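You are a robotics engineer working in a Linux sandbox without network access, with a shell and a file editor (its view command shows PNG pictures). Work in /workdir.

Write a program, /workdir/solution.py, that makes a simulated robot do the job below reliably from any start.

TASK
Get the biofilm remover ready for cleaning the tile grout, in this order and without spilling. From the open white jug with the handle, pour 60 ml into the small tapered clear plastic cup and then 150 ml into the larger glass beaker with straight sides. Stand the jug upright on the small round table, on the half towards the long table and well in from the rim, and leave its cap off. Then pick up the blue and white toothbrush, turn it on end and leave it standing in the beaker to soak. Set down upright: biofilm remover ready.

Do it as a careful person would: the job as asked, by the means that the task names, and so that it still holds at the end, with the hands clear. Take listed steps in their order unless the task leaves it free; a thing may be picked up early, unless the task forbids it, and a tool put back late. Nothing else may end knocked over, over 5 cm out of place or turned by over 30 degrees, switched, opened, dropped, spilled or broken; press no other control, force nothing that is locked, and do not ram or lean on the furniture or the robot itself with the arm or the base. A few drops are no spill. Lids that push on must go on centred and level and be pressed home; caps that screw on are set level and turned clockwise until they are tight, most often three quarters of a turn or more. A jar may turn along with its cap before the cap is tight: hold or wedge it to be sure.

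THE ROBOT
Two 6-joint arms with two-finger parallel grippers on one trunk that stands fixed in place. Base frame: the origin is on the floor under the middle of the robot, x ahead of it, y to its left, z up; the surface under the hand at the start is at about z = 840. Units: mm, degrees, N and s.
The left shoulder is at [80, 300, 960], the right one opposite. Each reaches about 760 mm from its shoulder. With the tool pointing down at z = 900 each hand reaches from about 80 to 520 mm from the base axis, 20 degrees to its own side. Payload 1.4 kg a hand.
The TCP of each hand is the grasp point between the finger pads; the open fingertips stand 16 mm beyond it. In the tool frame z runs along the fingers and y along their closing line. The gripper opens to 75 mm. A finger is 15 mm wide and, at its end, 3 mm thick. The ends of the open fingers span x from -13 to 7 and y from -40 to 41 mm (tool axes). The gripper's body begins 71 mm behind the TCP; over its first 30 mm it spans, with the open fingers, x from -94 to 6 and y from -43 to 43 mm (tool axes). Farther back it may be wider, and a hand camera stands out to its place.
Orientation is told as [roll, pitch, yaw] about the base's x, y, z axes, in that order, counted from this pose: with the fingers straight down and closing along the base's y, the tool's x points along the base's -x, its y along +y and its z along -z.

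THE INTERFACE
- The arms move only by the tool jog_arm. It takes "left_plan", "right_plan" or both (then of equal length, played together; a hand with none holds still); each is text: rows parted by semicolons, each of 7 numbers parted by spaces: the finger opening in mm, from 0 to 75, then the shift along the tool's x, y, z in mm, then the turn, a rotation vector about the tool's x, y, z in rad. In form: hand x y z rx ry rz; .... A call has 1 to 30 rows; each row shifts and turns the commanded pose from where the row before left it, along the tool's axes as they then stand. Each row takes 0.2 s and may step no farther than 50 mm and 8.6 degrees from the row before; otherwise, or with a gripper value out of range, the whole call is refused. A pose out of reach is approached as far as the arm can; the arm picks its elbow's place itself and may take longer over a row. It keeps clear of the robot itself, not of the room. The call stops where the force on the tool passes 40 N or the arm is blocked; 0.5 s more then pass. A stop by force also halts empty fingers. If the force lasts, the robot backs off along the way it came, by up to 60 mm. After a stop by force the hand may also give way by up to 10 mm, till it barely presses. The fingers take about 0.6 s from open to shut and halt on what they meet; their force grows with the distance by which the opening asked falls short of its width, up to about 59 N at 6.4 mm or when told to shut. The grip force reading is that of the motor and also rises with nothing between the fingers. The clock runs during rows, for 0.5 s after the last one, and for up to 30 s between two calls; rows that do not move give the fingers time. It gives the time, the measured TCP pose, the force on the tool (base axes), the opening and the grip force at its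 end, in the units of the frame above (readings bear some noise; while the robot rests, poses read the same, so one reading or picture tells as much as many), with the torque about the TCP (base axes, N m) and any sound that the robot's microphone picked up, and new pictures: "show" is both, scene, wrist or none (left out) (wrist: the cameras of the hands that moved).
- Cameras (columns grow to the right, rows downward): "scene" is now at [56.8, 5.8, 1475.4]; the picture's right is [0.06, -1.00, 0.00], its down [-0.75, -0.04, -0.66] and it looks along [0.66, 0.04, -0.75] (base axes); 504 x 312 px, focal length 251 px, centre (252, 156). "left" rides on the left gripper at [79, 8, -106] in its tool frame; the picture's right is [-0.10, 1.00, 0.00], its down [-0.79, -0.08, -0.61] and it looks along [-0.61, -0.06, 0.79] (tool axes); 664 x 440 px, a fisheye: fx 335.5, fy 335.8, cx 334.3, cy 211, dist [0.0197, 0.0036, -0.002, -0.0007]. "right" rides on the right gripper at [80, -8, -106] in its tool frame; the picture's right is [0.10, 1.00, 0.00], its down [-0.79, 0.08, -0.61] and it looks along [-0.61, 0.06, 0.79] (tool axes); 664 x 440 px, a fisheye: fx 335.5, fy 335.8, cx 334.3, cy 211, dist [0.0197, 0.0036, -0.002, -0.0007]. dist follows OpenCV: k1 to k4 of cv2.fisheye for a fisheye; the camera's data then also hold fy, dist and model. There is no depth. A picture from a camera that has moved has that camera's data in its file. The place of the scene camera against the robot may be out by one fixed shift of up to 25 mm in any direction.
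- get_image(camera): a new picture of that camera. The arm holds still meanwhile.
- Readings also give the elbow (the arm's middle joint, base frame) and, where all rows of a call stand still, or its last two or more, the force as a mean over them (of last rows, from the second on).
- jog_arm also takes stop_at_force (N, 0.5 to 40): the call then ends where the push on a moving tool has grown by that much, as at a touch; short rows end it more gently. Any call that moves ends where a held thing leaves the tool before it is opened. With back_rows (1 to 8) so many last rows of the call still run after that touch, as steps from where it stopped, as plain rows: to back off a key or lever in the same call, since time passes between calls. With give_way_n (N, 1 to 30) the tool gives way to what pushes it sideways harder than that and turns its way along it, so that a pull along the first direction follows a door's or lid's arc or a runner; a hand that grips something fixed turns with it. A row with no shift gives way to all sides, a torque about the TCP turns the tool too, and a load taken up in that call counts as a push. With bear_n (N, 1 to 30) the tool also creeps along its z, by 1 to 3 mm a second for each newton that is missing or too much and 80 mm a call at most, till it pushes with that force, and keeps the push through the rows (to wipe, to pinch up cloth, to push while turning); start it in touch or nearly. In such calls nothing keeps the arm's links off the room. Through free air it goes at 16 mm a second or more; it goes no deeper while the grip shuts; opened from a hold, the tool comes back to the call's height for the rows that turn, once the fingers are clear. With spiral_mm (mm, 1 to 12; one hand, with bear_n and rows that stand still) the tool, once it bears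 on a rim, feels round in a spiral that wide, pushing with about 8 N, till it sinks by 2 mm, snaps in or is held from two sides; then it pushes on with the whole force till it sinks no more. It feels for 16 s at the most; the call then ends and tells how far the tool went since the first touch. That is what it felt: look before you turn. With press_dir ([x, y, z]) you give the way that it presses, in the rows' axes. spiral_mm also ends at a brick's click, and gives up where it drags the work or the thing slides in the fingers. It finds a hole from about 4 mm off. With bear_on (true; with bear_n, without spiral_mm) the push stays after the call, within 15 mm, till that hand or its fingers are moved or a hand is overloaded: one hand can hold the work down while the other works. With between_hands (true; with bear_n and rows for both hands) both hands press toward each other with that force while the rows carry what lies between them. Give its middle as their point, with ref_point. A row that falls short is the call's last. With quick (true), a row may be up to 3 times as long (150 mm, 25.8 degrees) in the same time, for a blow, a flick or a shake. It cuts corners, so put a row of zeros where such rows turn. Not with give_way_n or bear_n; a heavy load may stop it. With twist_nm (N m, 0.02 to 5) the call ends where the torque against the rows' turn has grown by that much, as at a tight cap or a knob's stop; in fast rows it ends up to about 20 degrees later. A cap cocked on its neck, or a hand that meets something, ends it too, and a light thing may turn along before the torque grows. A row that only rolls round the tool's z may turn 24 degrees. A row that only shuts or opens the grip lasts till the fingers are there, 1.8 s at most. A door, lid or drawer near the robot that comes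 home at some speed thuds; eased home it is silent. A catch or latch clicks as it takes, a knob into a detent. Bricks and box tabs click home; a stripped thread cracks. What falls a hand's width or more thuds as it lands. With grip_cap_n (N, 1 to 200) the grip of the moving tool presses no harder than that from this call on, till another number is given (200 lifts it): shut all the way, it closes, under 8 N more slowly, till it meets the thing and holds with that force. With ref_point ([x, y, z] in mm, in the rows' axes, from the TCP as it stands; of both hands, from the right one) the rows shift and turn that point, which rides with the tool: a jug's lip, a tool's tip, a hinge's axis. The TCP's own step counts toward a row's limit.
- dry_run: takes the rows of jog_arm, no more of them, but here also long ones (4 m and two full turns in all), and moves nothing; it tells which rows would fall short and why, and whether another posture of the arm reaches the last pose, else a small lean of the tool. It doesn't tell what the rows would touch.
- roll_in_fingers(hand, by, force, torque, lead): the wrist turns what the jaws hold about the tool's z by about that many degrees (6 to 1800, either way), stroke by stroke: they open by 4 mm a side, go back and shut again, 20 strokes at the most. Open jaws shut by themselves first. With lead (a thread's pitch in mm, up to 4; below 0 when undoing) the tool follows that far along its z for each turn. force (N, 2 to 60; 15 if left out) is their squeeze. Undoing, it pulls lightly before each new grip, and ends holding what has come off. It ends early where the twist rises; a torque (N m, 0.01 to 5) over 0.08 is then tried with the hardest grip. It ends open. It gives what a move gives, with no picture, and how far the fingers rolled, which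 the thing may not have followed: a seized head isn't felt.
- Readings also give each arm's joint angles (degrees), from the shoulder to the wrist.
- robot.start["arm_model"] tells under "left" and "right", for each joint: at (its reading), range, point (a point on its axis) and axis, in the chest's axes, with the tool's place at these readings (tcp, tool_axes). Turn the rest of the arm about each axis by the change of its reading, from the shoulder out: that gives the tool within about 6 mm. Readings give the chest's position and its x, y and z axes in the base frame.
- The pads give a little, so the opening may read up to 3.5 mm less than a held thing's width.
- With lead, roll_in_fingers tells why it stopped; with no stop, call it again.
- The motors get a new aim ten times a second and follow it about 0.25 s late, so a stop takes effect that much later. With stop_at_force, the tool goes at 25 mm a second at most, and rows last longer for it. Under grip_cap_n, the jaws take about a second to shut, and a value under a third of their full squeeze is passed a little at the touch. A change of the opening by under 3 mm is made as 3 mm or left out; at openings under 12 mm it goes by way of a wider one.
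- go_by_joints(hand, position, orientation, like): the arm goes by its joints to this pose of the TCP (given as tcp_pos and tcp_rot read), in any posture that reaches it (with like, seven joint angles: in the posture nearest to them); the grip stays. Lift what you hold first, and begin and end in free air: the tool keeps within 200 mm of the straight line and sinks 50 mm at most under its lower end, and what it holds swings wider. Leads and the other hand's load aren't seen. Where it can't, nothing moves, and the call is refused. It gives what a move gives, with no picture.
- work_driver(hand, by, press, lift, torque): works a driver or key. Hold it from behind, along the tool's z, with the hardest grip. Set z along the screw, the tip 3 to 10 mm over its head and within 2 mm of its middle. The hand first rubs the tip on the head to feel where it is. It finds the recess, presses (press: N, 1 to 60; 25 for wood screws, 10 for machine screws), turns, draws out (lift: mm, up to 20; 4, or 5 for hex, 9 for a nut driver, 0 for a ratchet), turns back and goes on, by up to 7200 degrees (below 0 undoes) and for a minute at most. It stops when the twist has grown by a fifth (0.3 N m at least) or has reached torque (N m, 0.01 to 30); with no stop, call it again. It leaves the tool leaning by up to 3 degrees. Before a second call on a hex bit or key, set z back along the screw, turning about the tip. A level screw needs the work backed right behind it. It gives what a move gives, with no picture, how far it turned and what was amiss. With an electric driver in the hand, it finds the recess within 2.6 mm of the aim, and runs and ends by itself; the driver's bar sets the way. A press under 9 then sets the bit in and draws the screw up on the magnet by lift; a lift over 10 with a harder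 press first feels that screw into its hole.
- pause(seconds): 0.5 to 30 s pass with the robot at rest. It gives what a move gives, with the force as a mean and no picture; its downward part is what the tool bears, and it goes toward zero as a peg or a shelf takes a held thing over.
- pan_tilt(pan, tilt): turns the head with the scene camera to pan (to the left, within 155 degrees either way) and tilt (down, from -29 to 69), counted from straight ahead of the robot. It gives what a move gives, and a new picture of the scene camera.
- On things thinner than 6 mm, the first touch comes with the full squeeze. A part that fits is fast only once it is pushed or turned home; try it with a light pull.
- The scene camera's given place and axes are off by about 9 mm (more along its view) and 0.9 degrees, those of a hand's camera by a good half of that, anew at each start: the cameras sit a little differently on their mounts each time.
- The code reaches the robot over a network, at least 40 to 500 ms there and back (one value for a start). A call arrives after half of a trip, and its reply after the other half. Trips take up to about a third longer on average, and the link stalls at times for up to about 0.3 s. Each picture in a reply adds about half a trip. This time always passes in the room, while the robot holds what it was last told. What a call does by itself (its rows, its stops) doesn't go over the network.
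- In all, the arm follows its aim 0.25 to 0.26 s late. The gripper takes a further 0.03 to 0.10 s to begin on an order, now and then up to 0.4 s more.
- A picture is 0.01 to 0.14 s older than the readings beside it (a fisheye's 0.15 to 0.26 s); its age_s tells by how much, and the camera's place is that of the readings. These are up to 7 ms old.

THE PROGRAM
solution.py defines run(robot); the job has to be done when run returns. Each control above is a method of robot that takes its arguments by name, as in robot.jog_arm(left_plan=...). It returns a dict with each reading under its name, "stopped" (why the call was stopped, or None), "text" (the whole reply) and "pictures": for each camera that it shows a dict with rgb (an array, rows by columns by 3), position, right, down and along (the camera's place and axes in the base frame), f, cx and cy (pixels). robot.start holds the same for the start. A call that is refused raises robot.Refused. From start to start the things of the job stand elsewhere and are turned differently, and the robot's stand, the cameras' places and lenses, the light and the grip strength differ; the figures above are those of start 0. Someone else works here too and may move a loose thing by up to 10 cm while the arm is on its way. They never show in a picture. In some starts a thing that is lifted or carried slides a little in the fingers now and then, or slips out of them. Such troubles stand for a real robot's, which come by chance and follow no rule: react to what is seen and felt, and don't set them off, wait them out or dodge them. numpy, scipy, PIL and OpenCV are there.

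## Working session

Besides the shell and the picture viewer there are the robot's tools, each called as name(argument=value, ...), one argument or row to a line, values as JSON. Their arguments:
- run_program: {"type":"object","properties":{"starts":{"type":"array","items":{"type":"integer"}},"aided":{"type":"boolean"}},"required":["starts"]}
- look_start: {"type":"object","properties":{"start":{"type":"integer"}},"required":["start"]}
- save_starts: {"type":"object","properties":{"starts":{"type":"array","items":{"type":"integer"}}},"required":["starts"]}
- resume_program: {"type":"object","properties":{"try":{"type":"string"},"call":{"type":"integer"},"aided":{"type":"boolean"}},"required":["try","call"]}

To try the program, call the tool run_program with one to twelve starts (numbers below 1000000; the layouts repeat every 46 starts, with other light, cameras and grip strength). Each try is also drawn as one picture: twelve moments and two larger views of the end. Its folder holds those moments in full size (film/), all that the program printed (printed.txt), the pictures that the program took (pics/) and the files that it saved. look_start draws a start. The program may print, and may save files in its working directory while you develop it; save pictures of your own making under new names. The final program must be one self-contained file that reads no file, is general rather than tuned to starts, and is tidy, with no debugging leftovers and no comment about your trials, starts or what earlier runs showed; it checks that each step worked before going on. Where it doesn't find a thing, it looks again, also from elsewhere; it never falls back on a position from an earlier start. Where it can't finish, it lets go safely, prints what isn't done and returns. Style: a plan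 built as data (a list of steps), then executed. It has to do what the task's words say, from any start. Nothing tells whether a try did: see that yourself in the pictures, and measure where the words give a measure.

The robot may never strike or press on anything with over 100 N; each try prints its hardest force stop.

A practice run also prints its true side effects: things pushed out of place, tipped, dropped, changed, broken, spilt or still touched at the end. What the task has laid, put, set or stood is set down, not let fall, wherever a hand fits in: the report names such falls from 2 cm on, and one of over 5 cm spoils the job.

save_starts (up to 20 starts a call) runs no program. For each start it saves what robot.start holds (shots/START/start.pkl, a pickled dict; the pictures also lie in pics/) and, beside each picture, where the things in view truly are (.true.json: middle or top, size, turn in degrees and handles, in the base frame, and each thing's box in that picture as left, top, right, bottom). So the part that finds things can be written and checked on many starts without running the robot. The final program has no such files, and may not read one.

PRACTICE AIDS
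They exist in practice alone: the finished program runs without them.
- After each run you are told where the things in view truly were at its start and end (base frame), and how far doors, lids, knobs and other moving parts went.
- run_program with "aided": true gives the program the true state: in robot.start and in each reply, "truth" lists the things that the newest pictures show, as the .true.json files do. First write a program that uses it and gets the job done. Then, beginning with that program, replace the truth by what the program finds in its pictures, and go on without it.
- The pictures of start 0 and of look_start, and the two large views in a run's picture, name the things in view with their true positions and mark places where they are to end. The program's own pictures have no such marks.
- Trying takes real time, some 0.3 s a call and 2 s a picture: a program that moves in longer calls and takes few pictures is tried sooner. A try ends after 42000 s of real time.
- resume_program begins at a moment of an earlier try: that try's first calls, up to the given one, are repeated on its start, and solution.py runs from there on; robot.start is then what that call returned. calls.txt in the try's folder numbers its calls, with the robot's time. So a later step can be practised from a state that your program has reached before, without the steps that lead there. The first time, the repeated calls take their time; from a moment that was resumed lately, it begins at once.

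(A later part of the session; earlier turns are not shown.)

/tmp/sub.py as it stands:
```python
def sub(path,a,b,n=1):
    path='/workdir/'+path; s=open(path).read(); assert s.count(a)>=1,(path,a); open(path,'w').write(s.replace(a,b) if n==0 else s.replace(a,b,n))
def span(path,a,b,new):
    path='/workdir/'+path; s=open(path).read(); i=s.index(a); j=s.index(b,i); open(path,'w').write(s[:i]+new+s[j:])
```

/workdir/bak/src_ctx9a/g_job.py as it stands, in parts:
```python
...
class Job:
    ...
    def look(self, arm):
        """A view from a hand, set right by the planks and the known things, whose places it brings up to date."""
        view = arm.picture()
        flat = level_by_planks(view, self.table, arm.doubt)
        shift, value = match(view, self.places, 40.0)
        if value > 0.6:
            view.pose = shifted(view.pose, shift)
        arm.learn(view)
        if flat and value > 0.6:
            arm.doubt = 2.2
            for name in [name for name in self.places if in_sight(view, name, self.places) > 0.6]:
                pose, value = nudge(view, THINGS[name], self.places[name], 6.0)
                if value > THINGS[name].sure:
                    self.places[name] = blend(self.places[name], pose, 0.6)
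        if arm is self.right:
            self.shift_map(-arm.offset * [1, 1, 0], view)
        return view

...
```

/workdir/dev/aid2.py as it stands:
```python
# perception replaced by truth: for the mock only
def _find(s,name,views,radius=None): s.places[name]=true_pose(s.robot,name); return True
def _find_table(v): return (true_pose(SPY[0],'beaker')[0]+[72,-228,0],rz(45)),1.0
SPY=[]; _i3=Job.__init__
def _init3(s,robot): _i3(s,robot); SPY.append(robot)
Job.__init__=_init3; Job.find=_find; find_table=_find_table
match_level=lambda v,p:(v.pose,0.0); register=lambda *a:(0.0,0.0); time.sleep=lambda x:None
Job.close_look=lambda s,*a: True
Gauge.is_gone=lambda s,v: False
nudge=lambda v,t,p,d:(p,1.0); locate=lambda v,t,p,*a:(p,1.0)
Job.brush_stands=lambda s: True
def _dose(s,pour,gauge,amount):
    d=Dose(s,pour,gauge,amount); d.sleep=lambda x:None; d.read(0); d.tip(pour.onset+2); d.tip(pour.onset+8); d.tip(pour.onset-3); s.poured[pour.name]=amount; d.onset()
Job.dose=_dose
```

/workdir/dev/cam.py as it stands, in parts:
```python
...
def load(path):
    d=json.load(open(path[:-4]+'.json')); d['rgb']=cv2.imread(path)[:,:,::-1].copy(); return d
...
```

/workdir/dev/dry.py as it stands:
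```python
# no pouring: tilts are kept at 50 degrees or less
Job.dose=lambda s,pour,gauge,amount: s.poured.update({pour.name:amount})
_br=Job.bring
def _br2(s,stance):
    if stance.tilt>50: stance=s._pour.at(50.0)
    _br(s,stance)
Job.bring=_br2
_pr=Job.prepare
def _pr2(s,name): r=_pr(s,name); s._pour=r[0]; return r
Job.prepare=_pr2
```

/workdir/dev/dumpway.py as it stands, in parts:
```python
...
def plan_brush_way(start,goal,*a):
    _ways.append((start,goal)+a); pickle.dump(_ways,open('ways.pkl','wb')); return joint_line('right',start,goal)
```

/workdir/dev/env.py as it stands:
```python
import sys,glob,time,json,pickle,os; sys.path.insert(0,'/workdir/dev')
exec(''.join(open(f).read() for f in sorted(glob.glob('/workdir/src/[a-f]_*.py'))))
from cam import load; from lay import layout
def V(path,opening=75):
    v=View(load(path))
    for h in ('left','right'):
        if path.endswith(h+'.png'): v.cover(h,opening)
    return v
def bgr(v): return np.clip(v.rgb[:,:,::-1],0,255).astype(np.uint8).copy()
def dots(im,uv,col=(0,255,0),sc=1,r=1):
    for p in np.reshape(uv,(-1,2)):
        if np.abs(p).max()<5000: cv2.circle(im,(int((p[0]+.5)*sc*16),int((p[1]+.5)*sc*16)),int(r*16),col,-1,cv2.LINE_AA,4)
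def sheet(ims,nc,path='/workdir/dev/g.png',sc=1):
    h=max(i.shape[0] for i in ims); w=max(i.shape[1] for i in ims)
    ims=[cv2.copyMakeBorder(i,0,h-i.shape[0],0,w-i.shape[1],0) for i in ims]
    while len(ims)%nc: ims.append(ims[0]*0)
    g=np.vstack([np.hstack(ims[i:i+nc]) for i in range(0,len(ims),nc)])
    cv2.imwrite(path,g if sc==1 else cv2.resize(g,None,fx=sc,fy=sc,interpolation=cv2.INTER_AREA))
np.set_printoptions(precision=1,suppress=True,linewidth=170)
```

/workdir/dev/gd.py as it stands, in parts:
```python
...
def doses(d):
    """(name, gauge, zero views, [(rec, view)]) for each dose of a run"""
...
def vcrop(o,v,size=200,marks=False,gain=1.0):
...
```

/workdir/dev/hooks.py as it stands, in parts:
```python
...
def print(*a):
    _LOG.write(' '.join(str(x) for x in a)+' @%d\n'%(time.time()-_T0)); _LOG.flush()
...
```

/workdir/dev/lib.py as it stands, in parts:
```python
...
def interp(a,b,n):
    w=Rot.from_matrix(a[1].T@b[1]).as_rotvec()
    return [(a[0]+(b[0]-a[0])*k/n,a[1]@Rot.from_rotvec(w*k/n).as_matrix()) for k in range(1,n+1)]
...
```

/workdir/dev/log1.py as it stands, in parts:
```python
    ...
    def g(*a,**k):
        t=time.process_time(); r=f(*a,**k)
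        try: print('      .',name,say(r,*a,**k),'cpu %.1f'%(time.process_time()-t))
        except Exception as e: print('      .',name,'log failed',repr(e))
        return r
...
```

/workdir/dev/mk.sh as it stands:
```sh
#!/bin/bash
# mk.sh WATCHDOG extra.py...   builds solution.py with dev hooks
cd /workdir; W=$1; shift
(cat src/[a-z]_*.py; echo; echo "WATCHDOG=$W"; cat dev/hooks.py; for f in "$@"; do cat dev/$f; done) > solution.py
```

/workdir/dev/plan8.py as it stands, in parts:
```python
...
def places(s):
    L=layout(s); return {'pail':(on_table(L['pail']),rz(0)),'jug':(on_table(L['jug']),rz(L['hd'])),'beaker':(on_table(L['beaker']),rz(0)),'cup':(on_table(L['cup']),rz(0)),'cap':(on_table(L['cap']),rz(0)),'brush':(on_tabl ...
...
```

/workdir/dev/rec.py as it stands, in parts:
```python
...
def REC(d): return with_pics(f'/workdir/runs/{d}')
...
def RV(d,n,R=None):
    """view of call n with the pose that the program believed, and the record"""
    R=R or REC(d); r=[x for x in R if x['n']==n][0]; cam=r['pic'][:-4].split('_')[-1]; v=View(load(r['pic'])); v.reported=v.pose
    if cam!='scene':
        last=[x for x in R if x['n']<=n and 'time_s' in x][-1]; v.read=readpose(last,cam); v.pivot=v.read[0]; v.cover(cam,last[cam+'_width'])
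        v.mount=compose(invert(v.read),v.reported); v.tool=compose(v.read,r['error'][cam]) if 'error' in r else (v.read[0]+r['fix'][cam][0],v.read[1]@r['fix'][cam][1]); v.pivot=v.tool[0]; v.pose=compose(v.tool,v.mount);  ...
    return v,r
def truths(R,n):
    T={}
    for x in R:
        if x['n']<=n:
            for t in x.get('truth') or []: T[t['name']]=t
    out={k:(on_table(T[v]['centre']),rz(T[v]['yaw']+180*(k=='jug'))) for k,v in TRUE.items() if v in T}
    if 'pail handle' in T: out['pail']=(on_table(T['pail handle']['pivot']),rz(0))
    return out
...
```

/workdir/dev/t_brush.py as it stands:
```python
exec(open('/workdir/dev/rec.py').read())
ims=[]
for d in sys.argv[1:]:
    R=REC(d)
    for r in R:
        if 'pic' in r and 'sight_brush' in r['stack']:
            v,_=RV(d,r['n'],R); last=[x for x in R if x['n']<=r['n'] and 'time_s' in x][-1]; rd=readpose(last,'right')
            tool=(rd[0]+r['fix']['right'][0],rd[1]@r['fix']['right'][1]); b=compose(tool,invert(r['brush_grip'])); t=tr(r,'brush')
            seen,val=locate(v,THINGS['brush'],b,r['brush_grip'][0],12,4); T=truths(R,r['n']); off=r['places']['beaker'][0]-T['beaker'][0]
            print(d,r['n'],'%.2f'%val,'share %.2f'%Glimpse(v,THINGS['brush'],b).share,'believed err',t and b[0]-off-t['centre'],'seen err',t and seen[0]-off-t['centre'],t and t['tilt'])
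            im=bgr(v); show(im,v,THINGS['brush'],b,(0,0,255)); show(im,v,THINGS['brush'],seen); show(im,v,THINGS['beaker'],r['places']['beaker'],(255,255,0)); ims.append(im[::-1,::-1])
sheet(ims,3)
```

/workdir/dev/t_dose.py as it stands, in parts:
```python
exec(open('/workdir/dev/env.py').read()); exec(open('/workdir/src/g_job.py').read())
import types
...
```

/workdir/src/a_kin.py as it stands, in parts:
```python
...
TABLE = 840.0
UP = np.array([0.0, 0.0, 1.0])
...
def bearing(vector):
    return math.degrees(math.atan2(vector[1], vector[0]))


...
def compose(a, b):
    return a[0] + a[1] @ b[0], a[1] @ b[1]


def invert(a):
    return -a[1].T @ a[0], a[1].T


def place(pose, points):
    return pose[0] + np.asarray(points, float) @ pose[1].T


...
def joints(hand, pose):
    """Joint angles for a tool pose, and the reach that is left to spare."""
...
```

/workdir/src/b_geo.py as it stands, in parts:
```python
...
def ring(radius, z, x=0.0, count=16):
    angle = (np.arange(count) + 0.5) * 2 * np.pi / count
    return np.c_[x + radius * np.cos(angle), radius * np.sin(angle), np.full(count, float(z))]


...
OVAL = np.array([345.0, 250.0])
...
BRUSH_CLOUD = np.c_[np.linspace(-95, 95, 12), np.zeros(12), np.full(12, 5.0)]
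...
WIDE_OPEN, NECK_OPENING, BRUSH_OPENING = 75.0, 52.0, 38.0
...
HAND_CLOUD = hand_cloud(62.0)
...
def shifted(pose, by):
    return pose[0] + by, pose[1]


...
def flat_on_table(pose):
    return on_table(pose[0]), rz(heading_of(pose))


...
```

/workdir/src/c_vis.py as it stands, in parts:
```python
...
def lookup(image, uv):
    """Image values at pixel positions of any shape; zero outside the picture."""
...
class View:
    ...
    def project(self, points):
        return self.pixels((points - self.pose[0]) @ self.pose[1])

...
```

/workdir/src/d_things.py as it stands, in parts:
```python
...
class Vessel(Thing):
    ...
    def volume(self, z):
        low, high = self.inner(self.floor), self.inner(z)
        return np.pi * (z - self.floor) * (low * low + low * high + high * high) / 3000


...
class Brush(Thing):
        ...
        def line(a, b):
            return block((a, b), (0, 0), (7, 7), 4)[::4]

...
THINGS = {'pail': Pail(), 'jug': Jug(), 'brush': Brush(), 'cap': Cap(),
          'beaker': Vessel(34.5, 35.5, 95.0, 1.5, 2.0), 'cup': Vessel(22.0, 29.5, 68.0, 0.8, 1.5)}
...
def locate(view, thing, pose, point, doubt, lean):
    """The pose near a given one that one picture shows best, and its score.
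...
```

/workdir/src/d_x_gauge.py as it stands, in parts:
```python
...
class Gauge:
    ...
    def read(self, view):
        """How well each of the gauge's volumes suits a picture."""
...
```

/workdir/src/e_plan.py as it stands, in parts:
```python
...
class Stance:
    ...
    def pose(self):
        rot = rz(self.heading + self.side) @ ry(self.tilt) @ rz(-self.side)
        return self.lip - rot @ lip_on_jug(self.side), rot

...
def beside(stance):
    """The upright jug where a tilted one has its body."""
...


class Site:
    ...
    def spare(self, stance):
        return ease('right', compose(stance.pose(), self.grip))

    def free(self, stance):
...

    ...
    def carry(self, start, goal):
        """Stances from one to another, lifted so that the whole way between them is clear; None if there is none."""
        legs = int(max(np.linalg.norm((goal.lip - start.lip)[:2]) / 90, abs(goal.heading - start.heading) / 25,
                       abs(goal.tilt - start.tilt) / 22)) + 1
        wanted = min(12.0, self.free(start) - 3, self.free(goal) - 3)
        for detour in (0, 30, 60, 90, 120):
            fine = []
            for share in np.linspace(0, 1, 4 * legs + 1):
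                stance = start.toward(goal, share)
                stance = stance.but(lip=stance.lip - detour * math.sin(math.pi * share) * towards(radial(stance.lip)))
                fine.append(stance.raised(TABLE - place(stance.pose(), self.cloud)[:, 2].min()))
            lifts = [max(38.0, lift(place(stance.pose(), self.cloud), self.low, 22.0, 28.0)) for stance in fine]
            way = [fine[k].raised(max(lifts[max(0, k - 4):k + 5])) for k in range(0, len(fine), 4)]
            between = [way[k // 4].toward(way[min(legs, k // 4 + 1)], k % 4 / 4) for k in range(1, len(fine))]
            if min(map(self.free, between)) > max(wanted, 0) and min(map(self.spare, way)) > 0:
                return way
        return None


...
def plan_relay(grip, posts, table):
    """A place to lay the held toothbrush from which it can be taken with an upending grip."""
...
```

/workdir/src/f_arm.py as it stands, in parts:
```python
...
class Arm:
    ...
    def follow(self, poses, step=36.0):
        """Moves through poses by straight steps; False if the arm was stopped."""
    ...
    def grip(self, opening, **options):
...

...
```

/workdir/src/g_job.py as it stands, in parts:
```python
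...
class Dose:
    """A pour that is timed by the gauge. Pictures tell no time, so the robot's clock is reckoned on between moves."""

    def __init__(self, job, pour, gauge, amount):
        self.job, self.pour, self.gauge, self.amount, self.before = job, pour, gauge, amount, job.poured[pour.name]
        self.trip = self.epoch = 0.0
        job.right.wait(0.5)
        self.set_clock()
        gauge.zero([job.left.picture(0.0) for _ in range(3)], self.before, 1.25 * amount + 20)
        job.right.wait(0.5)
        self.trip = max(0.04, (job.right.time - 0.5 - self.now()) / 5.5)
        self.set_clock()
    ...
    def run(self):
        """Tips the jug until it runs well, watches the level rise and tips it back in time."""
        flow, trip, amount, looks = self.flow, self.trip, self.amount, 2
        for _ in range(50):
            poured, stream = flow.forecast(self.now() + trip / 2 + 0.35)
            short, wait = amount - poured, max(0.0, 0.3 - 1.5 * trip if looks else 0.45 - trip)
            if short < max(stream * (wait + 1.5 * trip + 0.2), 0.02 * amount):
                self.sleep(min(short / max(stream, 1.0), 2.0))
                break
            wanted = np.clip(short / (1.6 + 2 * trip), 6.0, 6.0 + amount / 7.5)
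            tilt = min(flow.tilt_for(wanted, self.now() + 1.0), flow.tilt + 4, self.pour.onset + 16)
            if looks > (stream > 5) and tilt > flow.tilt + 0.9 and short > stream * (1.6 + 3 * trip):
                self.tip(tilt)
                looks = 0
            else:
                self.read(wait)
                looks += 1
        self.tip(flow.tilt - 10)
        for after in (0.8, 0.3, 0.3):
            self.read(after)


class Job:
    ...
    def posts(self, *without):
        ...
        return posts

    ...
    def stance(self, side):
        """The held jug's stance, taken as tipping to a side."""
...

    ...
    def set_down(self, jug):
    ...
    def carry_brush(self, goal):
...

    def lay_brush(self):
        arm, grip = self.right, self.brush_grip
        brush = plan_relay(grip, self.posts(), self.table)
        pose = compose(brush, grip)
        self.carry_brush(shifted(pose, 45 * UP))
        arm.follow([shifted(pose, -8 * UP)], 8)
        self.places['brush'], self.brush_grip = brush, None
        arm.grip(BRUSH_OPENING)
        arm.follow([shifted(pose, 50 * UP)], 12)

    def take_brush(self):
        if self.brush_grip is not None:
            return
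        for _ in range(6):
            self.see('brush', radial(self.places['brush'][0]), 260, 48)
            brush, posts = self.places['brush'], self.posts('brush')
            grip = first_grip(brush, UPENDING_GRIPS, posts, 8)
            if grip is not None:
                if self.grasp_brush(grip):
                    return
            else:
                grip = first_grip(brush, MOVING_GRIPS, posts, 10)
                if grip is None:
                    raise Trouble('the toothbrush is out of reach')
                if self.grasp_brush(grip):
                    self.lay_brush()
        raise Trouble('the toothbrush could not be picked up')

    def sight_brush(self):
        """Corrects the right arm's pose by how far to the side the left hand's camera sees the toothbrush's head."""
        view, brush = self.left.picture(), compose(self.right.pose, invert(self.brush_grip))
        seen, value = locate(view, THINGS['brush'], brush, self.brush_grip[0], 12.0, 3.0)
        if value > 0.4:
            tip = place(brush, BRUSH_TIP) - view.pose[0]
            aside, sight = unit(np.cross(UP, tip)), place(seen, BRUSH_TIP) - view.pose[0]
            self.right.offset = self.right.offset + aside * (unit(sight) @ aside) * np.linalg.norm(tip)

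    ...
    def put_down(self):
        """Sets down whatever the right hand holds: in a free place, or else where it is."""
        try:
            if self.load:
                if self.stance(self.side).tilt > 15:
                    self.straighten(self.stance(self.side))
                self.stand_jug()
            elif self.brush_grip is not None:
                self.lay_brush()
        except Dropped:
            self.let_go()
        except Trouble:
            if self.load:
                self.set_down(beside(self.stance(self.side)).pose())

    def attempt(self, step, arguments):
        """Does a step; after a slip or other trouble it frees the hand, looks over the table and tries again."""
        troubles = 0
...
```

```bash
cd /workdir; cat > /tmp/e.py <<'E'
exec(open('/tmp/sub.py').read())
sub('src/e_plan.py',"""        wanted = min(12.0, self.free(start) - 3, self.free(goal) - 3)
""","""        wanted = max(0.0, min(12.0, self.free(start) - 3, self.free(goal) - 3))
        reach = min(0.0, self.spare(start) - 15, self.spare(goal) - 15)
""")
sub('src/e_plan.py',"> max(wanted, 0) and min(map(self.spare, way)) > 0:","> wanted and min(map(self.spare, way)) > max(reach, -25.0):")
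E
python3 /tmp/e.py; cat dev/gd.py; cat src/d_x_gauge.py
```

```text
exec(open('/workdir/dev/rec.py').read())
def doses(d):
    """(name, gauge, zero views, [(rec, view)]) for each dose of a run"""
    R=REC(d); out=[]; zs=[]
    for r in R:
        if 'pic' not in r: continue
        if r['stack'][-2]=='__init__':
            if len(zs)==3: zs=[]
            zs.append(RV(d,r['n'],R)[0])
            if len(zs)==3: out.append(dict(run=d,zero=zs,reads=[],places=r['places']))
        elif 'dose' in r: out[-1]['reads'].append((r,RV(d,r['n'],R)[0])); out[-1]['name']=r['dose']['name']
    for o in out:
        if 'name' in o:
            o['pose']=o['places'][o['name']]; o['vessel']=THINGS[o['name']]
    return [o for o in out if 'name' in o]
def vcrop(o,v,size=200,marks=False,gain=1.0):
    ves=o['vessel']; c=v.project(place(o['pose'],[0,0,ves.height*.55])); h=int(np.linalg.norm(v.project(place(o['pose'],[0,0,ves.height]))-v.project(o['pose'][0]))*.85)
    im=np.clip(v.rgb[:,:,::-1]*gain,0,255).astype(np.uint8); sc=size/(2*h)
    M=np.array([[-sc,0,size*.4+sc*c[0]],[0,-sc,size/2+sc*c[1]]]); im=cv2.warpAffine(im,M,(int(size*.8),size),flags=cv2.INTER_CUBIC)
    if marks:
        for ml in ((30,60,90) if o['name']=='cup' else (50,100,150,200)):
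            z=np.interp(ml,ves.volume(np.arange(90.)),np.arange(90.))
            for p in v.project(place(o['pose'],ring(ves.inner(z),z,count=24))): cv2.circle(im,tuple((M@np.r_[p,1]).round().astype(int)),1,(0,255,255) if ml in(60,150) else (255,255,0),-1)
    return im
def old_doses(d):
    R=REC(d); out=[]
    for name in ('cup','beaker'):
        L=[r for r in R if 'pic' in r and r['pic'].endswith('left.png') and r.get('tag') and r['tag'][0]==name and r['tag'][1] not in(42,'after')]
        if len(L)<4: continue
        v0,r=RV(d,L[0]['n'],R); pose,sc=locate(v0,THINGS[name],r['places'][name],np.array([0,0,40.]),10,1.5)
        if sc>.25: out.append(dict(run=d,name=name,zero=[v0],pose=pose,vessel=THINGS[name],reads=[(r,RV(d,r['n'],R)[0]) for r in L[1:]]))
    return out
def all_doses():
    p='/tmp/doses.pkl'
    runs=[os.path.basename(x) for x in sorted(glob.glob('/workdir/runs/0*')) if os.path.basename(x)[:3]=='024' or os.path.basename(x)[:3]>='026']
    for d in runs:
        for o in (old_doses(d) if d<'025' else doses(d)): yield o


# ---------------------------------------------------------------- watching a vessel fill

class Gauge:
    """Watches a vessel from a resting camera. Against the red table, liquid looks greyer than the empty vessel.

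    The far wall loses a share of its redness, and a little besides, where it is seen through the liquid's surface;
    likewise where it is seen through the liquid's side. DOUBT is for these four and for a change all over.
    """
    DOUBT, PATCHES = np.array([0.1, 0.01, 0.22, 0.03, 0.015]), 40

    def __init__(self, view, vessel, pose):
        self.vessel, self.pose, self.eye = vessel, pose, place(invert(pose), view.pose[0])
        near = np.array([towards(bearing(self.eye) + aside) for aside in np.linspace(-70, 70, 41)])
        high = np.arange(3.0, 25.0)[:, None, None]
        self.foot = place(pose, vessel.inner(high) * near + high * UP)
        self.floor = place(pose, np.vstack([ring(k / 10 * vessel.inner(0), vessel.floor, count=4 * k) for k in range(1, 9)]))
        self.stood = self.redness(view, self.foot)

    @staticmethod
    def redness(view, points):
        light = np.log(lookup(view.field('smooth'), view.project(points)) + 4)
        return light[..., 0] - light[..., 1:].mean(-1)

    def is_gone(self, view):
        """Whether the bare table shows where the vessel stood."""
        return np.percentile((self.redness(view, self.foot) - self.stood).mean(0), 75) > 0.12

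    def zero(self, views, before, most):
        """Takes in pictures of the vessel while it holds `before` ml, to read up to `most` ml afterwards."""
        vessel, self.before = self.vessel, before
        levels = np.arange(vessel.floor, vessel.height, 0.5)
        levels = levels[vessel.volume(levels) < most]
        self.volumes, high = vessel.volume(levels), np.arange(vessel.floor + 3, levels[-1] + 4, 0.75)[:, None, None]
        asides = np.degrees(np.arcsin(np.linspace(-0.85, 0.85, 35)))
        wall = vessel.inner(high) * np.array([towards(bearing(self.eye) + 180 + aside) for aside in asides]) + high * UP
        back = (self.eye - wall) / np.linalg.norm((self.eye - wall)[..., :2], axis=-1, keepdims=True)
        entry = wall[..., 2] - 2 * np.sum((wall * back)[..., :2], axis=-1) * back[..., 2]
        self.wall = place(self.pose, wall)
        self.empty, self.dry = (np.mean([self.redness(view, part) for view in views], 0) for part in (self.wall, self.floor))
        wet, deep = (np.clip((levels[:, None] - z.ravel()) / 3 + 0.5, 0, 1) for z in (wall[..., 2], entry))
        fresh, red = 1 - wet[np.searchsorted(self.volumes, before)], blur(self.empty, 1.0).ravel()
        terms = [zone * fresh * shade for zone in (wet - deep, deep) for shade in (red, 1.0)] + [np.ones_like(wet)]
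        self.terms = np.stack(terms, 1).astype(np.float32)
        self.gram = self.terms @ self.terms.transpose(0, 2, 1) / red.size

    def read(self, view):
        """How well each of the gauge's volumes suits a picture."""
        loss = np.maximum(median_filter(self.empty - self.redness(view, self.wall), (1, 7)), -0.03).ravel()
        floor, scatter = self.redness(view, self.floor).mean(), 0.04 ** 2
        grey = min(floor, 0.04)
        usual = np.array([0.88, -0.88 * grey, 0.6, 0.01 - 0.6 * grey, 0.0])
        for _ in range(2):
            hold = scatter / self.PATCHES / self.DOUBT ** 2
            moments = self.terms @ loss / loss.size + hold * usual
            shares = np.linalg.solve(self.gram + np.diag(hold), moments[..., None])[..., 0]
            misfit = np.mean(loss ** 2) + hold @ usual ** 2 - np.sum(shares * moments, axis=1)
            scatter = misfit.min() + 0.012 ** 2
        fit = np.exp(-self.PATCHES / 2 * (misfit - misfit.min()) / scatter)
        fit = 0.01 + gaussian_filter1d(fit, 2.0) + 0.5 * gaussian_filter1d(fit, 10.0)
        if self.before:
            return fit
        chance = 0.98 - 0.96 * np.exp(-self.volumes / 1.5)
        wet = self.dry.mean() - floor - np.median(loss[-len(loss) // 5:]) > 0.045
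        return fit * (chance if wet else 1 - chance)


class Flow:
    """What has run into a vessel: many guesses at the tilt where the jug begins to pour and at how freely it runs.

    The stream grows about with the square of the liquid that stands above the lip.
    """
    COUNT = 5000

    def __init__(self, onset, ml_a_degree, poured, when, tilt):
        noise = np.random.default_rng(0).standard_normal((4, self.COUNT))
        self.onset, self.ml_a_degree = onset + 3.0 * noise[0], ml_a_degree * np.exp(0.12 * noise[1])
        self.freeness, self.lag = 0.00114 * np.exp(0.35 * noise[2]), 0.25 * np.exp(0.4 * noise[3])
        self.poured, self.belief = np.full(self.COUNT, poured), np.zeros(self.COUNT)
        self.time, self.tilts = when, [(when, tilt)]

    @property
    def tilt(self):
        return self.tilts[-1][1]

    def tipped(self, when, tilt):
        """Notes a move of the jug by the time at which its call ended."""
        self.tilts += [(when - 0.5, self.tilt), (when - 0.2, tilt)]

    def likely(self, values, share=0.5):
        """The value that a share of the guesses, weighed by the readings, lies below."""
        order = np.argsort(values)
        weights = np.cumsum(np.exp(self.belief[order] - self.belief.max()))
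        return float(values[order[np.searchsorted(weights, share * weights[-1])]])

    def stream(self, tilt, poured):
        return self.freeness * np.maximum(self.ml_a_degree * (tilt - self.onset) - poured, 0) ** 2

    def volumes(self, when):
        poured, span = self.poured, np.maximum(when - self.time, 0) / 16
        for step in range(16):
            tilt = np.interp(self.time + (step + 0.5) * span - self.lag, *zip(*self.tilts))
            stream = self.stream(tilt, poured)
            poured = poured + span * stream / (1 + span * np.sqrt(self.freeness * stream))
        return poured

    def forecast(self, when):
        """The volume and the last stream, were the jug tipped back at a time."""
        poured = self.volumes(when + self.lag)
        return self.likely(poured), self.likely(self.stream(self.tilt, poured))

    def tilt_for(self, stream, when):
        """The tilt that gives about so many ml a second, and by no likely guess much more than twice that."""
        poured = self.volumes(when)
        return min(self.likely(self.onset + (poured + np.sqrt(times * stream / self.freeness)) / self.ml_a_degree, share)
                   for times, share in ((1.0, 0.4), (2.0, 0.06)))

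    def weigh(self, when, volumes, fit):
        """Takes in a reading of the gauge; older ones fade."""
        self.poured, self.time = self.volumes(when), when
        self.belief = 0.85 * self.belief + np.log(np.interp(self.poured, volumes, fit))
```

```bash
cd /workdir; cat > /tmp/a.py <<'E'
exec(open('/workdir/dev/gd.py').read())
ims=[]; im2=[]
for d in('027_start1','027_start6','027_start16','027_start34','027_start44'):
    for o in doses(d):
        if o['name']=='beaker':
            r,v=o['reads'][-1]; ims.append(vcrop(o,v,420,False,1.25)); im2.append(vcrop(o,v,420,True,1.25))
sheet(ims+im2,5)
E
python3 /tmp/a.py
```

```text
(no output)
```

View /workdir/dev/g.png

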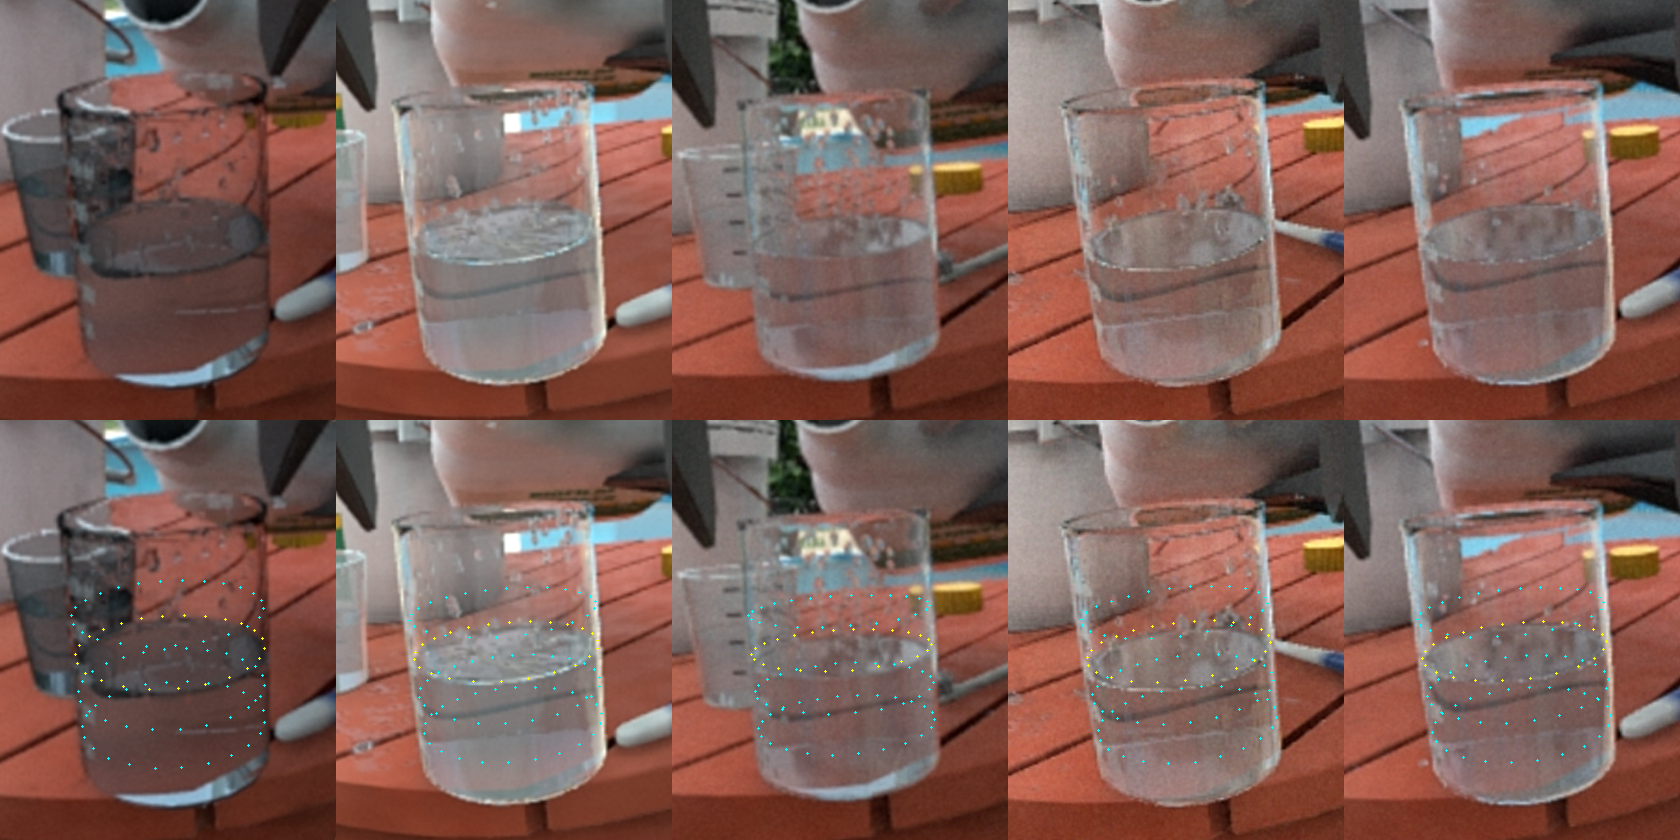

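```bash
cd /workdir; cat > /tmp/a.py <<'E'
exec(open('/workdir/dev/gd.py').read())
ims=[]
for d in('027_start1','027_start16','027_start34','026_start19','026_start26'):
    R=REC(d)
    for r in R:
        if r.get('pic') and 'sight_brush' in r['stack']:
            v,_=RV(d,r['n'],R); pose,val=locate(v,THINGS['beaker'],r['places']['beaker'],np.array([0,0,47.]),4,1)
            o=dict(vessel=THINGS['beaker'],pose=pose,name='beaker'); print(d,r['n'],val,bearing(v.pose[0]-pose[0]),truths(R,r['n'])['beaker'][1][:2,0])
            ims.append(vcrop(o,v,420,False,1.25)); break
sheet(ims,5)
E
python3 /tmp/a.py; for s in 0 1 2 3 4 5 6 7; do python3 -c "
import json;print([ (t['yaw'],t['size']) for t in json.load(open('/workdir/shots/$s/pics/000_scene.true.json'))['things'] if t['name'] in('lab beaker','dosing cup')])"; done
```

```text
027_start1 218 0.564703013604667 110.58280837971657 [-0.7  0.7]
027_start16 213 0.5466580277460845 149.34107855344286 [-0.7  0.7]
027_start34 206 0.5236281258615767 154.38494970373733 [-0.7  0.7]
026_start19 195 0.6036176451640706 127.93963667519972 [-0.7  0.7]
026_start26 288 0.6089105794125032 127.84787665084623 [-0.7  0.7]
[(128.0, [60.0, 60.0, 68.0]), (135.0, [75.0, 71.0, 95.0])]
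[(-126.0, [60.0, 60.0, 68.0]), (135.0, [75.0, 71.0, 95.0])]
[(149.0, [60.0, 60.0, 68.0]), (135.0, [75.0, 71.0, 95.0])]
[(132.0, [60.0, 60.0, 68.0]), (135.0, [75.0, 71.0, 95.0])]
[(16.0, [60.0, 60.0, 68.0]), (135.0, [75.0, 71.0, 95.0])]
[(-171.0, [60.0, 60.0, 68.0]), (135.0, [75.0, 71.0, 95.0])]
[(57.0, [60.0, 60.0, 68.0]), (135.0, [75.0, 71.0, 95.0])]
[(166.0, [60.0, 60.0, 68.0]), (135.0, [75.0, 71.0, 95.0])]
```

View /workdir/dev/g.png

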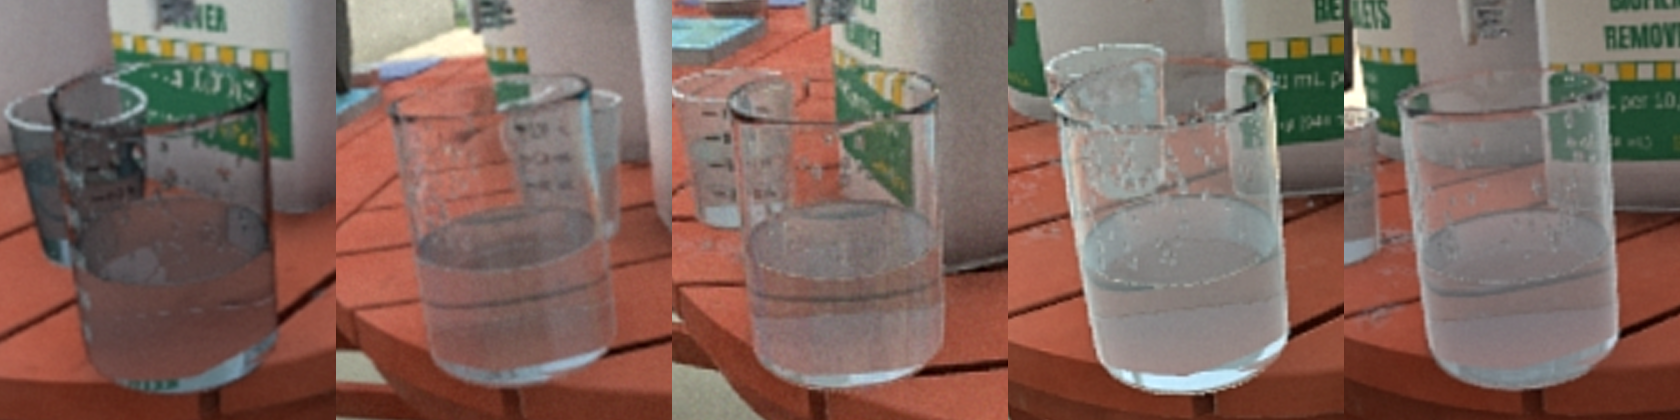

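```bash
cd /workdir; cat > /tmp/a.py <<'E'
exec(open('/workdir/dev/gd.py').read())
ims=[]
for d in('027_start1','027_start44','027_start6'):
    for o in doses(d):
        if o['name']=='beaker':
          for v in (o['zero'],[x[1] for x in o['reads'][-3:]]):
            img=np.mean([x.rgb for x in v],0); v=v[0]; ves=o['vessel']; az=np.radians(np.linspace(100,-10,220))[None]; z=np.linspace(100,-4,624)[:,None]
            P=o['pose'][0]+np.stack([35*np.cos(az)+0*z,35*np.sin(az)+0*z,z+0*az],-1)
            im=lookup(img.astype(np.float32),v.project(P))[:,:,::-1]; im=np.clip((im-im.min())/(np.percentile(im,99.5)-im.min())*255,0,255).astype(np.uint8).copy()
            for ml in(50,100,150,200,250):
                zz=np.interp(ml,ves.volume(np.arange(95.)),np.arange(95.)); y=int((100-zz)*6); cv2.line(im,(190,y),(220,y),(0,255,255),1); cv2.putText(im,str(ml),(185,y-3),0,.45,(0,255,255))
            ims.append(im)
sheet(ims,6)
E
python3 /tmp/a.py
```

```text
(no output)
```

View /workdir/dev/g.png

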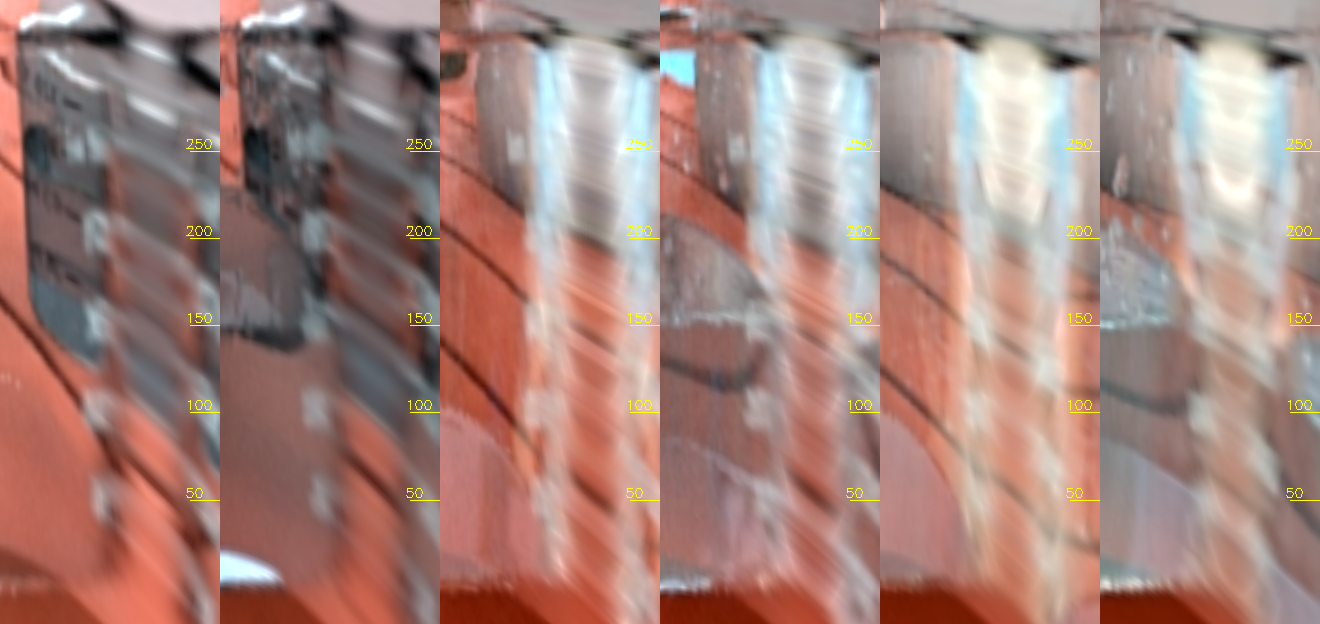

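```bash
cd /workdir; cat > /tmp/e.py <<'E'
exec(open('/tmp/sub.py').read())
sub('src/g_job.py','''    """A pour that is timed by the gauge. Pictures tell no time, so the robot's clock is reckoned on between moves."""
''','''    """A pour that is timed by the gauge. Pictures tell no time, so the robot's clock is reckoned on between moves."""
    ALLOWANCE = 1.03  # The stream weakens before the jug is tipped back, so the aim is a little high.
''')
sub('src/g_job.py',"flow, trip, amount, looks = self.flow, self.trip, self.amount, 2","flow, trip, amount, looks = self.flow, self.trip, self.ALLOWANCE * self.amount, 2")
span('src/g_job.py',"    def lay_brush(self):","    def take_brush(self):",'''    def lay_brush(self):
        """Lays the toothbrush where it can be taken with an upending grip."""
        self.carry_brush(shifted(compose(plan_relay(self.brush_grip, self.posts(), self.table), self.brush_grip), 45 * UP))
        self.lower_brush()

    def lower_brush(self):
        """Sets the toothbrush down under where it is."""
        arm, brush = self.right, compose(self.right.pose, invert(self.brush_grip))
        pose = shifted(arm.pose, (TABLE + 5 - place(brush, BRUSH_CLOUD)[:, 2].min()) * UP)
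        arm.follow([shifted(pose, -8 * UP)], 8)
        self.places['brush'], self.brush_grip = flat_on_table(brush), None
        arm.grip(BRUSH_OPENING)
        arm.follow([shifted(pose, 50 * UP)], 12)

''')
sub('src/g_job.py',"""                self.set_down(beside(self.stance(self.side)).pose())
""","""                self.set_down(beside(self.stance(self.side)).pose())
            elif self.brush_grip is not None:
                self.lower_brush()
""")
sub('src/g_job.py',"        if value > 0.4:\n            tip = place(brush","        if value > 0.6:\n            tip = place(brush")
E
python3 /tmp/e.py; grep -h "locate brush" runs/02[567]*/log.txt | cut -c1-90
```

```text
      . locate brush 0.36 moved [ 23.9 -20.4  10.8] turn [ 2.5 -2.2 -2. ] cpu 0.2 @516
      . locate brush 0.35 moved [ 22.5 -19.1   8.7] turn [ 2.2 -1.7 -0.9] cpu 0.2 @519
      . locate brush 0.30 moved [12.4 -9.8 16.6] turn [ 1.4 -3.  -2.3] cpu 0.2 @603
      . locate brush 0.34 moved [ 37.2 -35.8 -12.9] turn [5.3 0.  3.3] cpu 0.2 @609
      . locate brush 0.23 moved [ 20.5 -27.4   4.2] turn [ 1.4 -3.8 -3.5] cpu 0.2 @700
      . locate brush 0.22 moved [ 20.  -26.2   9. ] turn [ 1.  -3.9 -1.3] cpu 0.2 @707
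      . locate brush 0.21 moved [ 27.9   8.  -12.4] turn [-3.2  1.3 -2.4] cpu 0.2 @1362
      . locate brush 0.21 moved [ 29.7   6.5 -12. ] turn [-2.9  2.1 -2.7] cpu 0.3 @1365
      . locate brush 0.31 moved [-15.  -22.7 -47.2] turn [ 1.  -0.  -0.1] cpu 0.3 @2885
      . locate brush 0.39 moved [-12.4 -27.2 -48.9] turn [1.3 0.  0.2] cpu 0.2 @2892
      . locate brush 0.66 moved [2.9 5.5 0.2] turn [ 1.5 -2.   0.6] cpu 0.2 @3123
      . locate brush 0.71 moved [  5.2 -11.6   6.5] turn [ 0.4 -0.8 -1.2] cpu 0.2 @3128
      . locate brush 0.77 moved [-1.6  4.1 -2.3] turn [ 0.4 -1.2  2.4] cpu 0.2 @2405
      . locate brush 0.79 moved [ 10.1 -27.7  -2.2] turn [-3.3  0.5  4.7] cpu 0.2 @2413
      . locate brush 0.67 moved [ 23.4 -13.  -12.2] turn [ 0.3 -2.2  0.4] cpu 0.2 @3242
      . locate brush 0.68 moved [  7.9  -8.8 -11.9] turn [ 3.9  1.2 -1.3] cpu 0.2 @3251
      . locate brush 0.68 moved [ 44.  -12.9  -2.4] turn [-1.2 -1.6 -2.3] cpu 0.2 @2658
      . locate brush 0.66 moved [ 29.8 -10.8  -3.9] turn [-0.7 -0.2 -2.6] cpu 0.3 @2665
```

```bash
cd /workdir; sed -i 's/brush_grip.\]\[0\],12,4)/brush_grip'"'"'][0],12,3)/' dev/t_brush.py; python3 dev/t_brush.py 027_start1 027_start16 027_start34 026_start19 026_start26 | cut -c1-140; python3 -c "
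import cv2;i=cv2.imread('/workdir/dev/g.png');cv2.imwrite('/workdir/dev/g.png',cv2.resize(i,None,fx=.7,fy=.7,interpolation=cv2.INTER_AREA))"
```

```text
027_start1 218 0.75 share 0.39 believed err [5.6 6.6 8.8] seen err [6.9 5.4 7.1] 87
027_start1 221 0.84 share 0.39 believed err [8.  8.  9.1] seen err [ 23.3 -36.4  -9. ] 87
027_start16 213 0.67 share 0.39 believed err [-2.3  8.6  5.8] seen err [21.8 -3.9 -6.1] 89
027_start16 216 0.55 share 0.39 believed err [ 1.5 10.1  7.3] seen err [ 15.6   4.9 -12.9] 88
027_start34 206 0.83 share 0.50 believed err [ 3.4 -0.8  6.6] seen err [ 46.5 -13.9   3.3] 88
027_start34 209 0.69 share 0.61 believed err [7.6 0.7 7.6] seen err [ 45.1 -11.6  -9.7] 87
026_start19 195 0.35 share 0.33 believed err [-1.  10.7  3.9] seen err [-12.7 -16.5 -55.1] 88
026_start19 198 0.39 share 0.39 believed err [-1.6 11.1  5. ] seen err [-13.6 -15.9 -43.5] 88
026_start26 288 0.66 share 0.33 believed err [-3.8  3.6 12.1] seen err [-0.3 10.4 13. ] 89
026_start26 291 0.64 share 0.39 believed err [ 5.5  9.3 13.2] seen err [14.  -5.5 20.4] 88
```

View /workdir/dev/g.png

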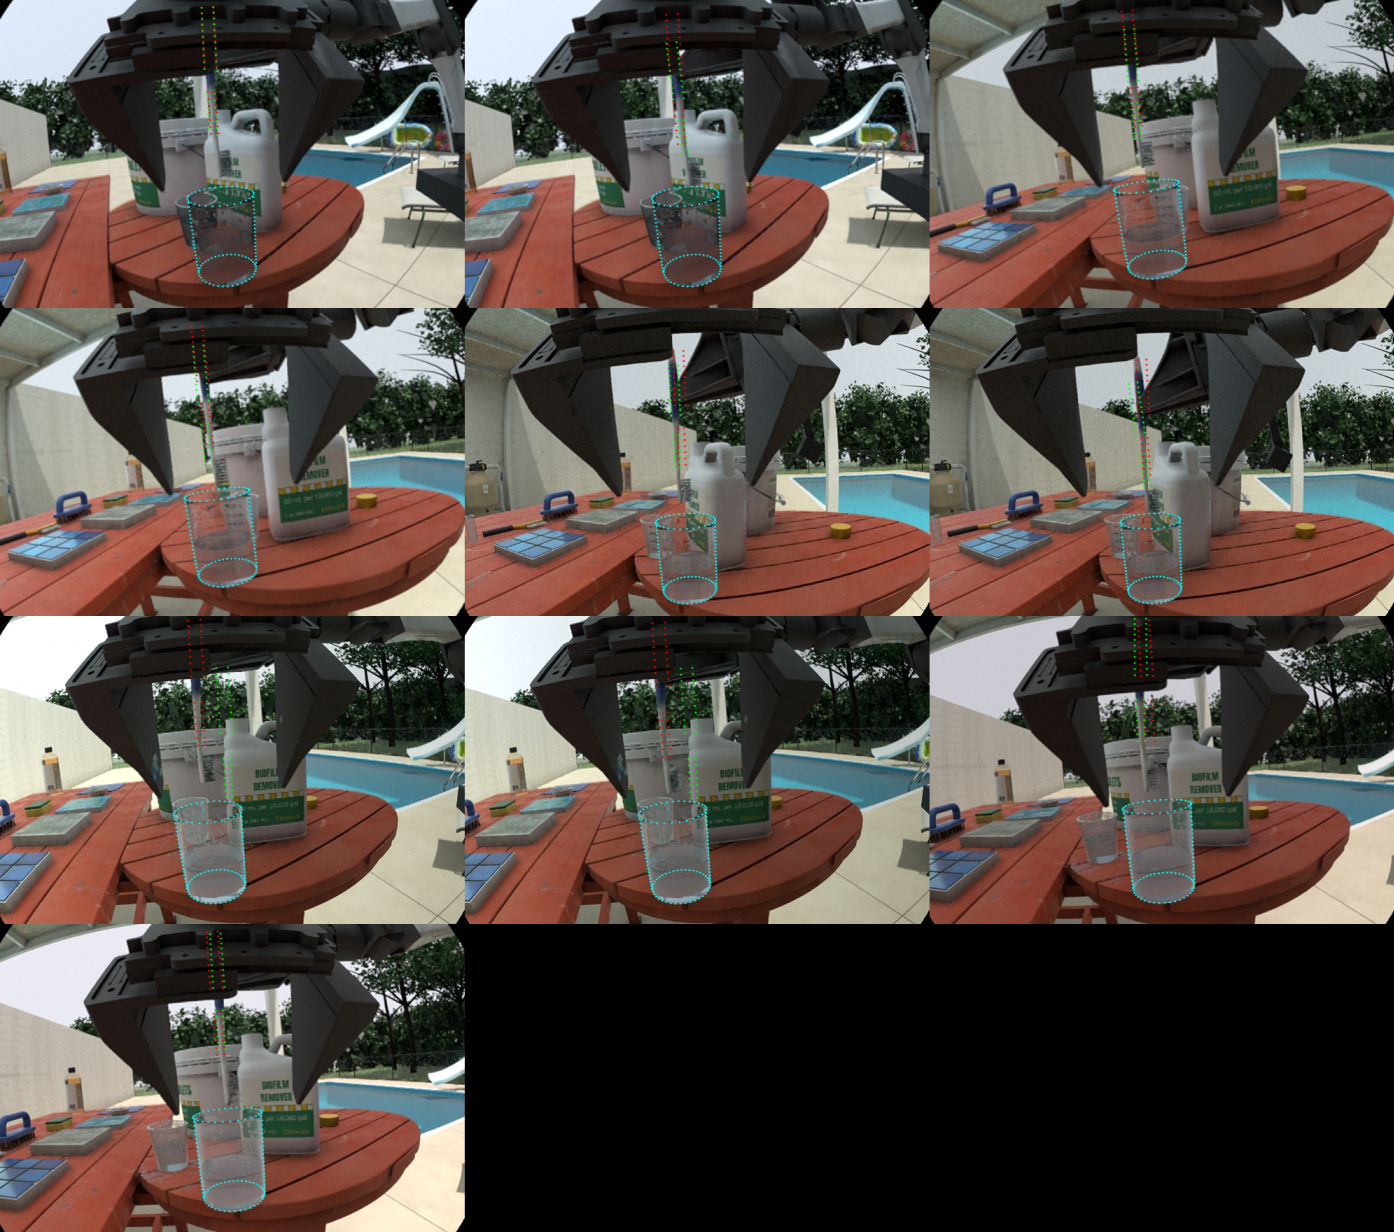

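```bash
cd /workdir; dev/mk.sh 3000 aid2.py log1.py; (timeout 400 python3 dev/mock2.py 2 34 44 > /tmp/ma.txt 2>&1 &); timeout 400 python3 dev/mock2.py 6 25 45 | cut -c1-200; sleep 5; cut -c1-200 /tmp/ma.txt; cp -r src bak/src_ctx11a; dev/mk.sh 4500 log1.py dry.py
```

```text
6  | 20 19 18 15 9 6 9 h107 | 80 79 77 82 73 66 61 59 56 46 25 25 25 25 h234 OK Biof
25  | 25 24 23 39 49 58 67 79 94 111 h95 | 113 109 106 126 132 112 89 70 60 57 53 38 25 25 25 h234 OK Biof
45  | 45 44 44 47 48 50 107 91 68 h86 | 67 64 62 86 103 103 91 78 68 62 56 46 25 25 25 25 h235 OK Biof
2  | 20 19 18 15 9 6 9 h107 | 80 79 77 82 73 66 61 59 56 46 25 25 25 25 h234 OK Biof
34  | 71 72 72 44 21 11 14 29 53 78 73 58 41 32 32 32 h293 OK Biof
44  | 19 18 17 23 30 39 50 63 77 91 104 114 120 h71 | 122 119 117 109 99 89 81 74 65 50 25 25 25 25 h235 OK Biof
```

```bash
cd /workdir; cat > dev/t_way2.py <<'E'
exec(open('/workdir/dev/env.py').read())
ims=[]
for st in sys.argv[1:]:
    a=pickle.load(open(f'/tmp/mock{st}/ways.pkl','rb'))[0]; start,goal,grip,posts,other,table=a; w=[start]+plan_brush_way(*a); br=place(invert(grip),BRUSH_CLOUD)
    im=np.full((600,560,3),255,np.uint8); px=lambda p:(np.c_[-(p[...,1]-table[0][1]),-(p[...,0]-table[0][0])]*.8+[300,280])
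    dots(im,px(place(table,ring(1.,0,count=200)*np.r_[OVAL,0])),(0,0,200))
    for p in posts: cv2.circle(im,tuple(px(np.array([p[:2]]))[0].astype(int)),int(p[2]*.8),(0,0,0))
    for k,p in enumerate(w[::4]):
        c=(255-k*40,k*40,0); dots(im,px(place(p,br)),c,1,2)
    for p,c in((w[0],(255,150,150)),(w[6],(0,170,255)),(w[-1],(150,255,150))):
        H=place(p,HAND_CLOUD); dots(im,px(H[H[:,2]<TABLE+220]),c,1,1)
    ims.append(im); print(st,[int(joints('right',p)[0][5]) for p in w[::4]],'dip',round(math.degrees(math.asin(-start[1][2,2]))))
sheet(ims,3)
E
python3 dev/t_way2.py 2 19 1
```

```text
2 [-19, -26, -33, -31, 0, 42, 91] dip 62
19 [-9, -14, -20, -14, 9, 45, 87] dip 62
1 [-14, -20, -22, -13, 10, 47, 92] dip 62
```

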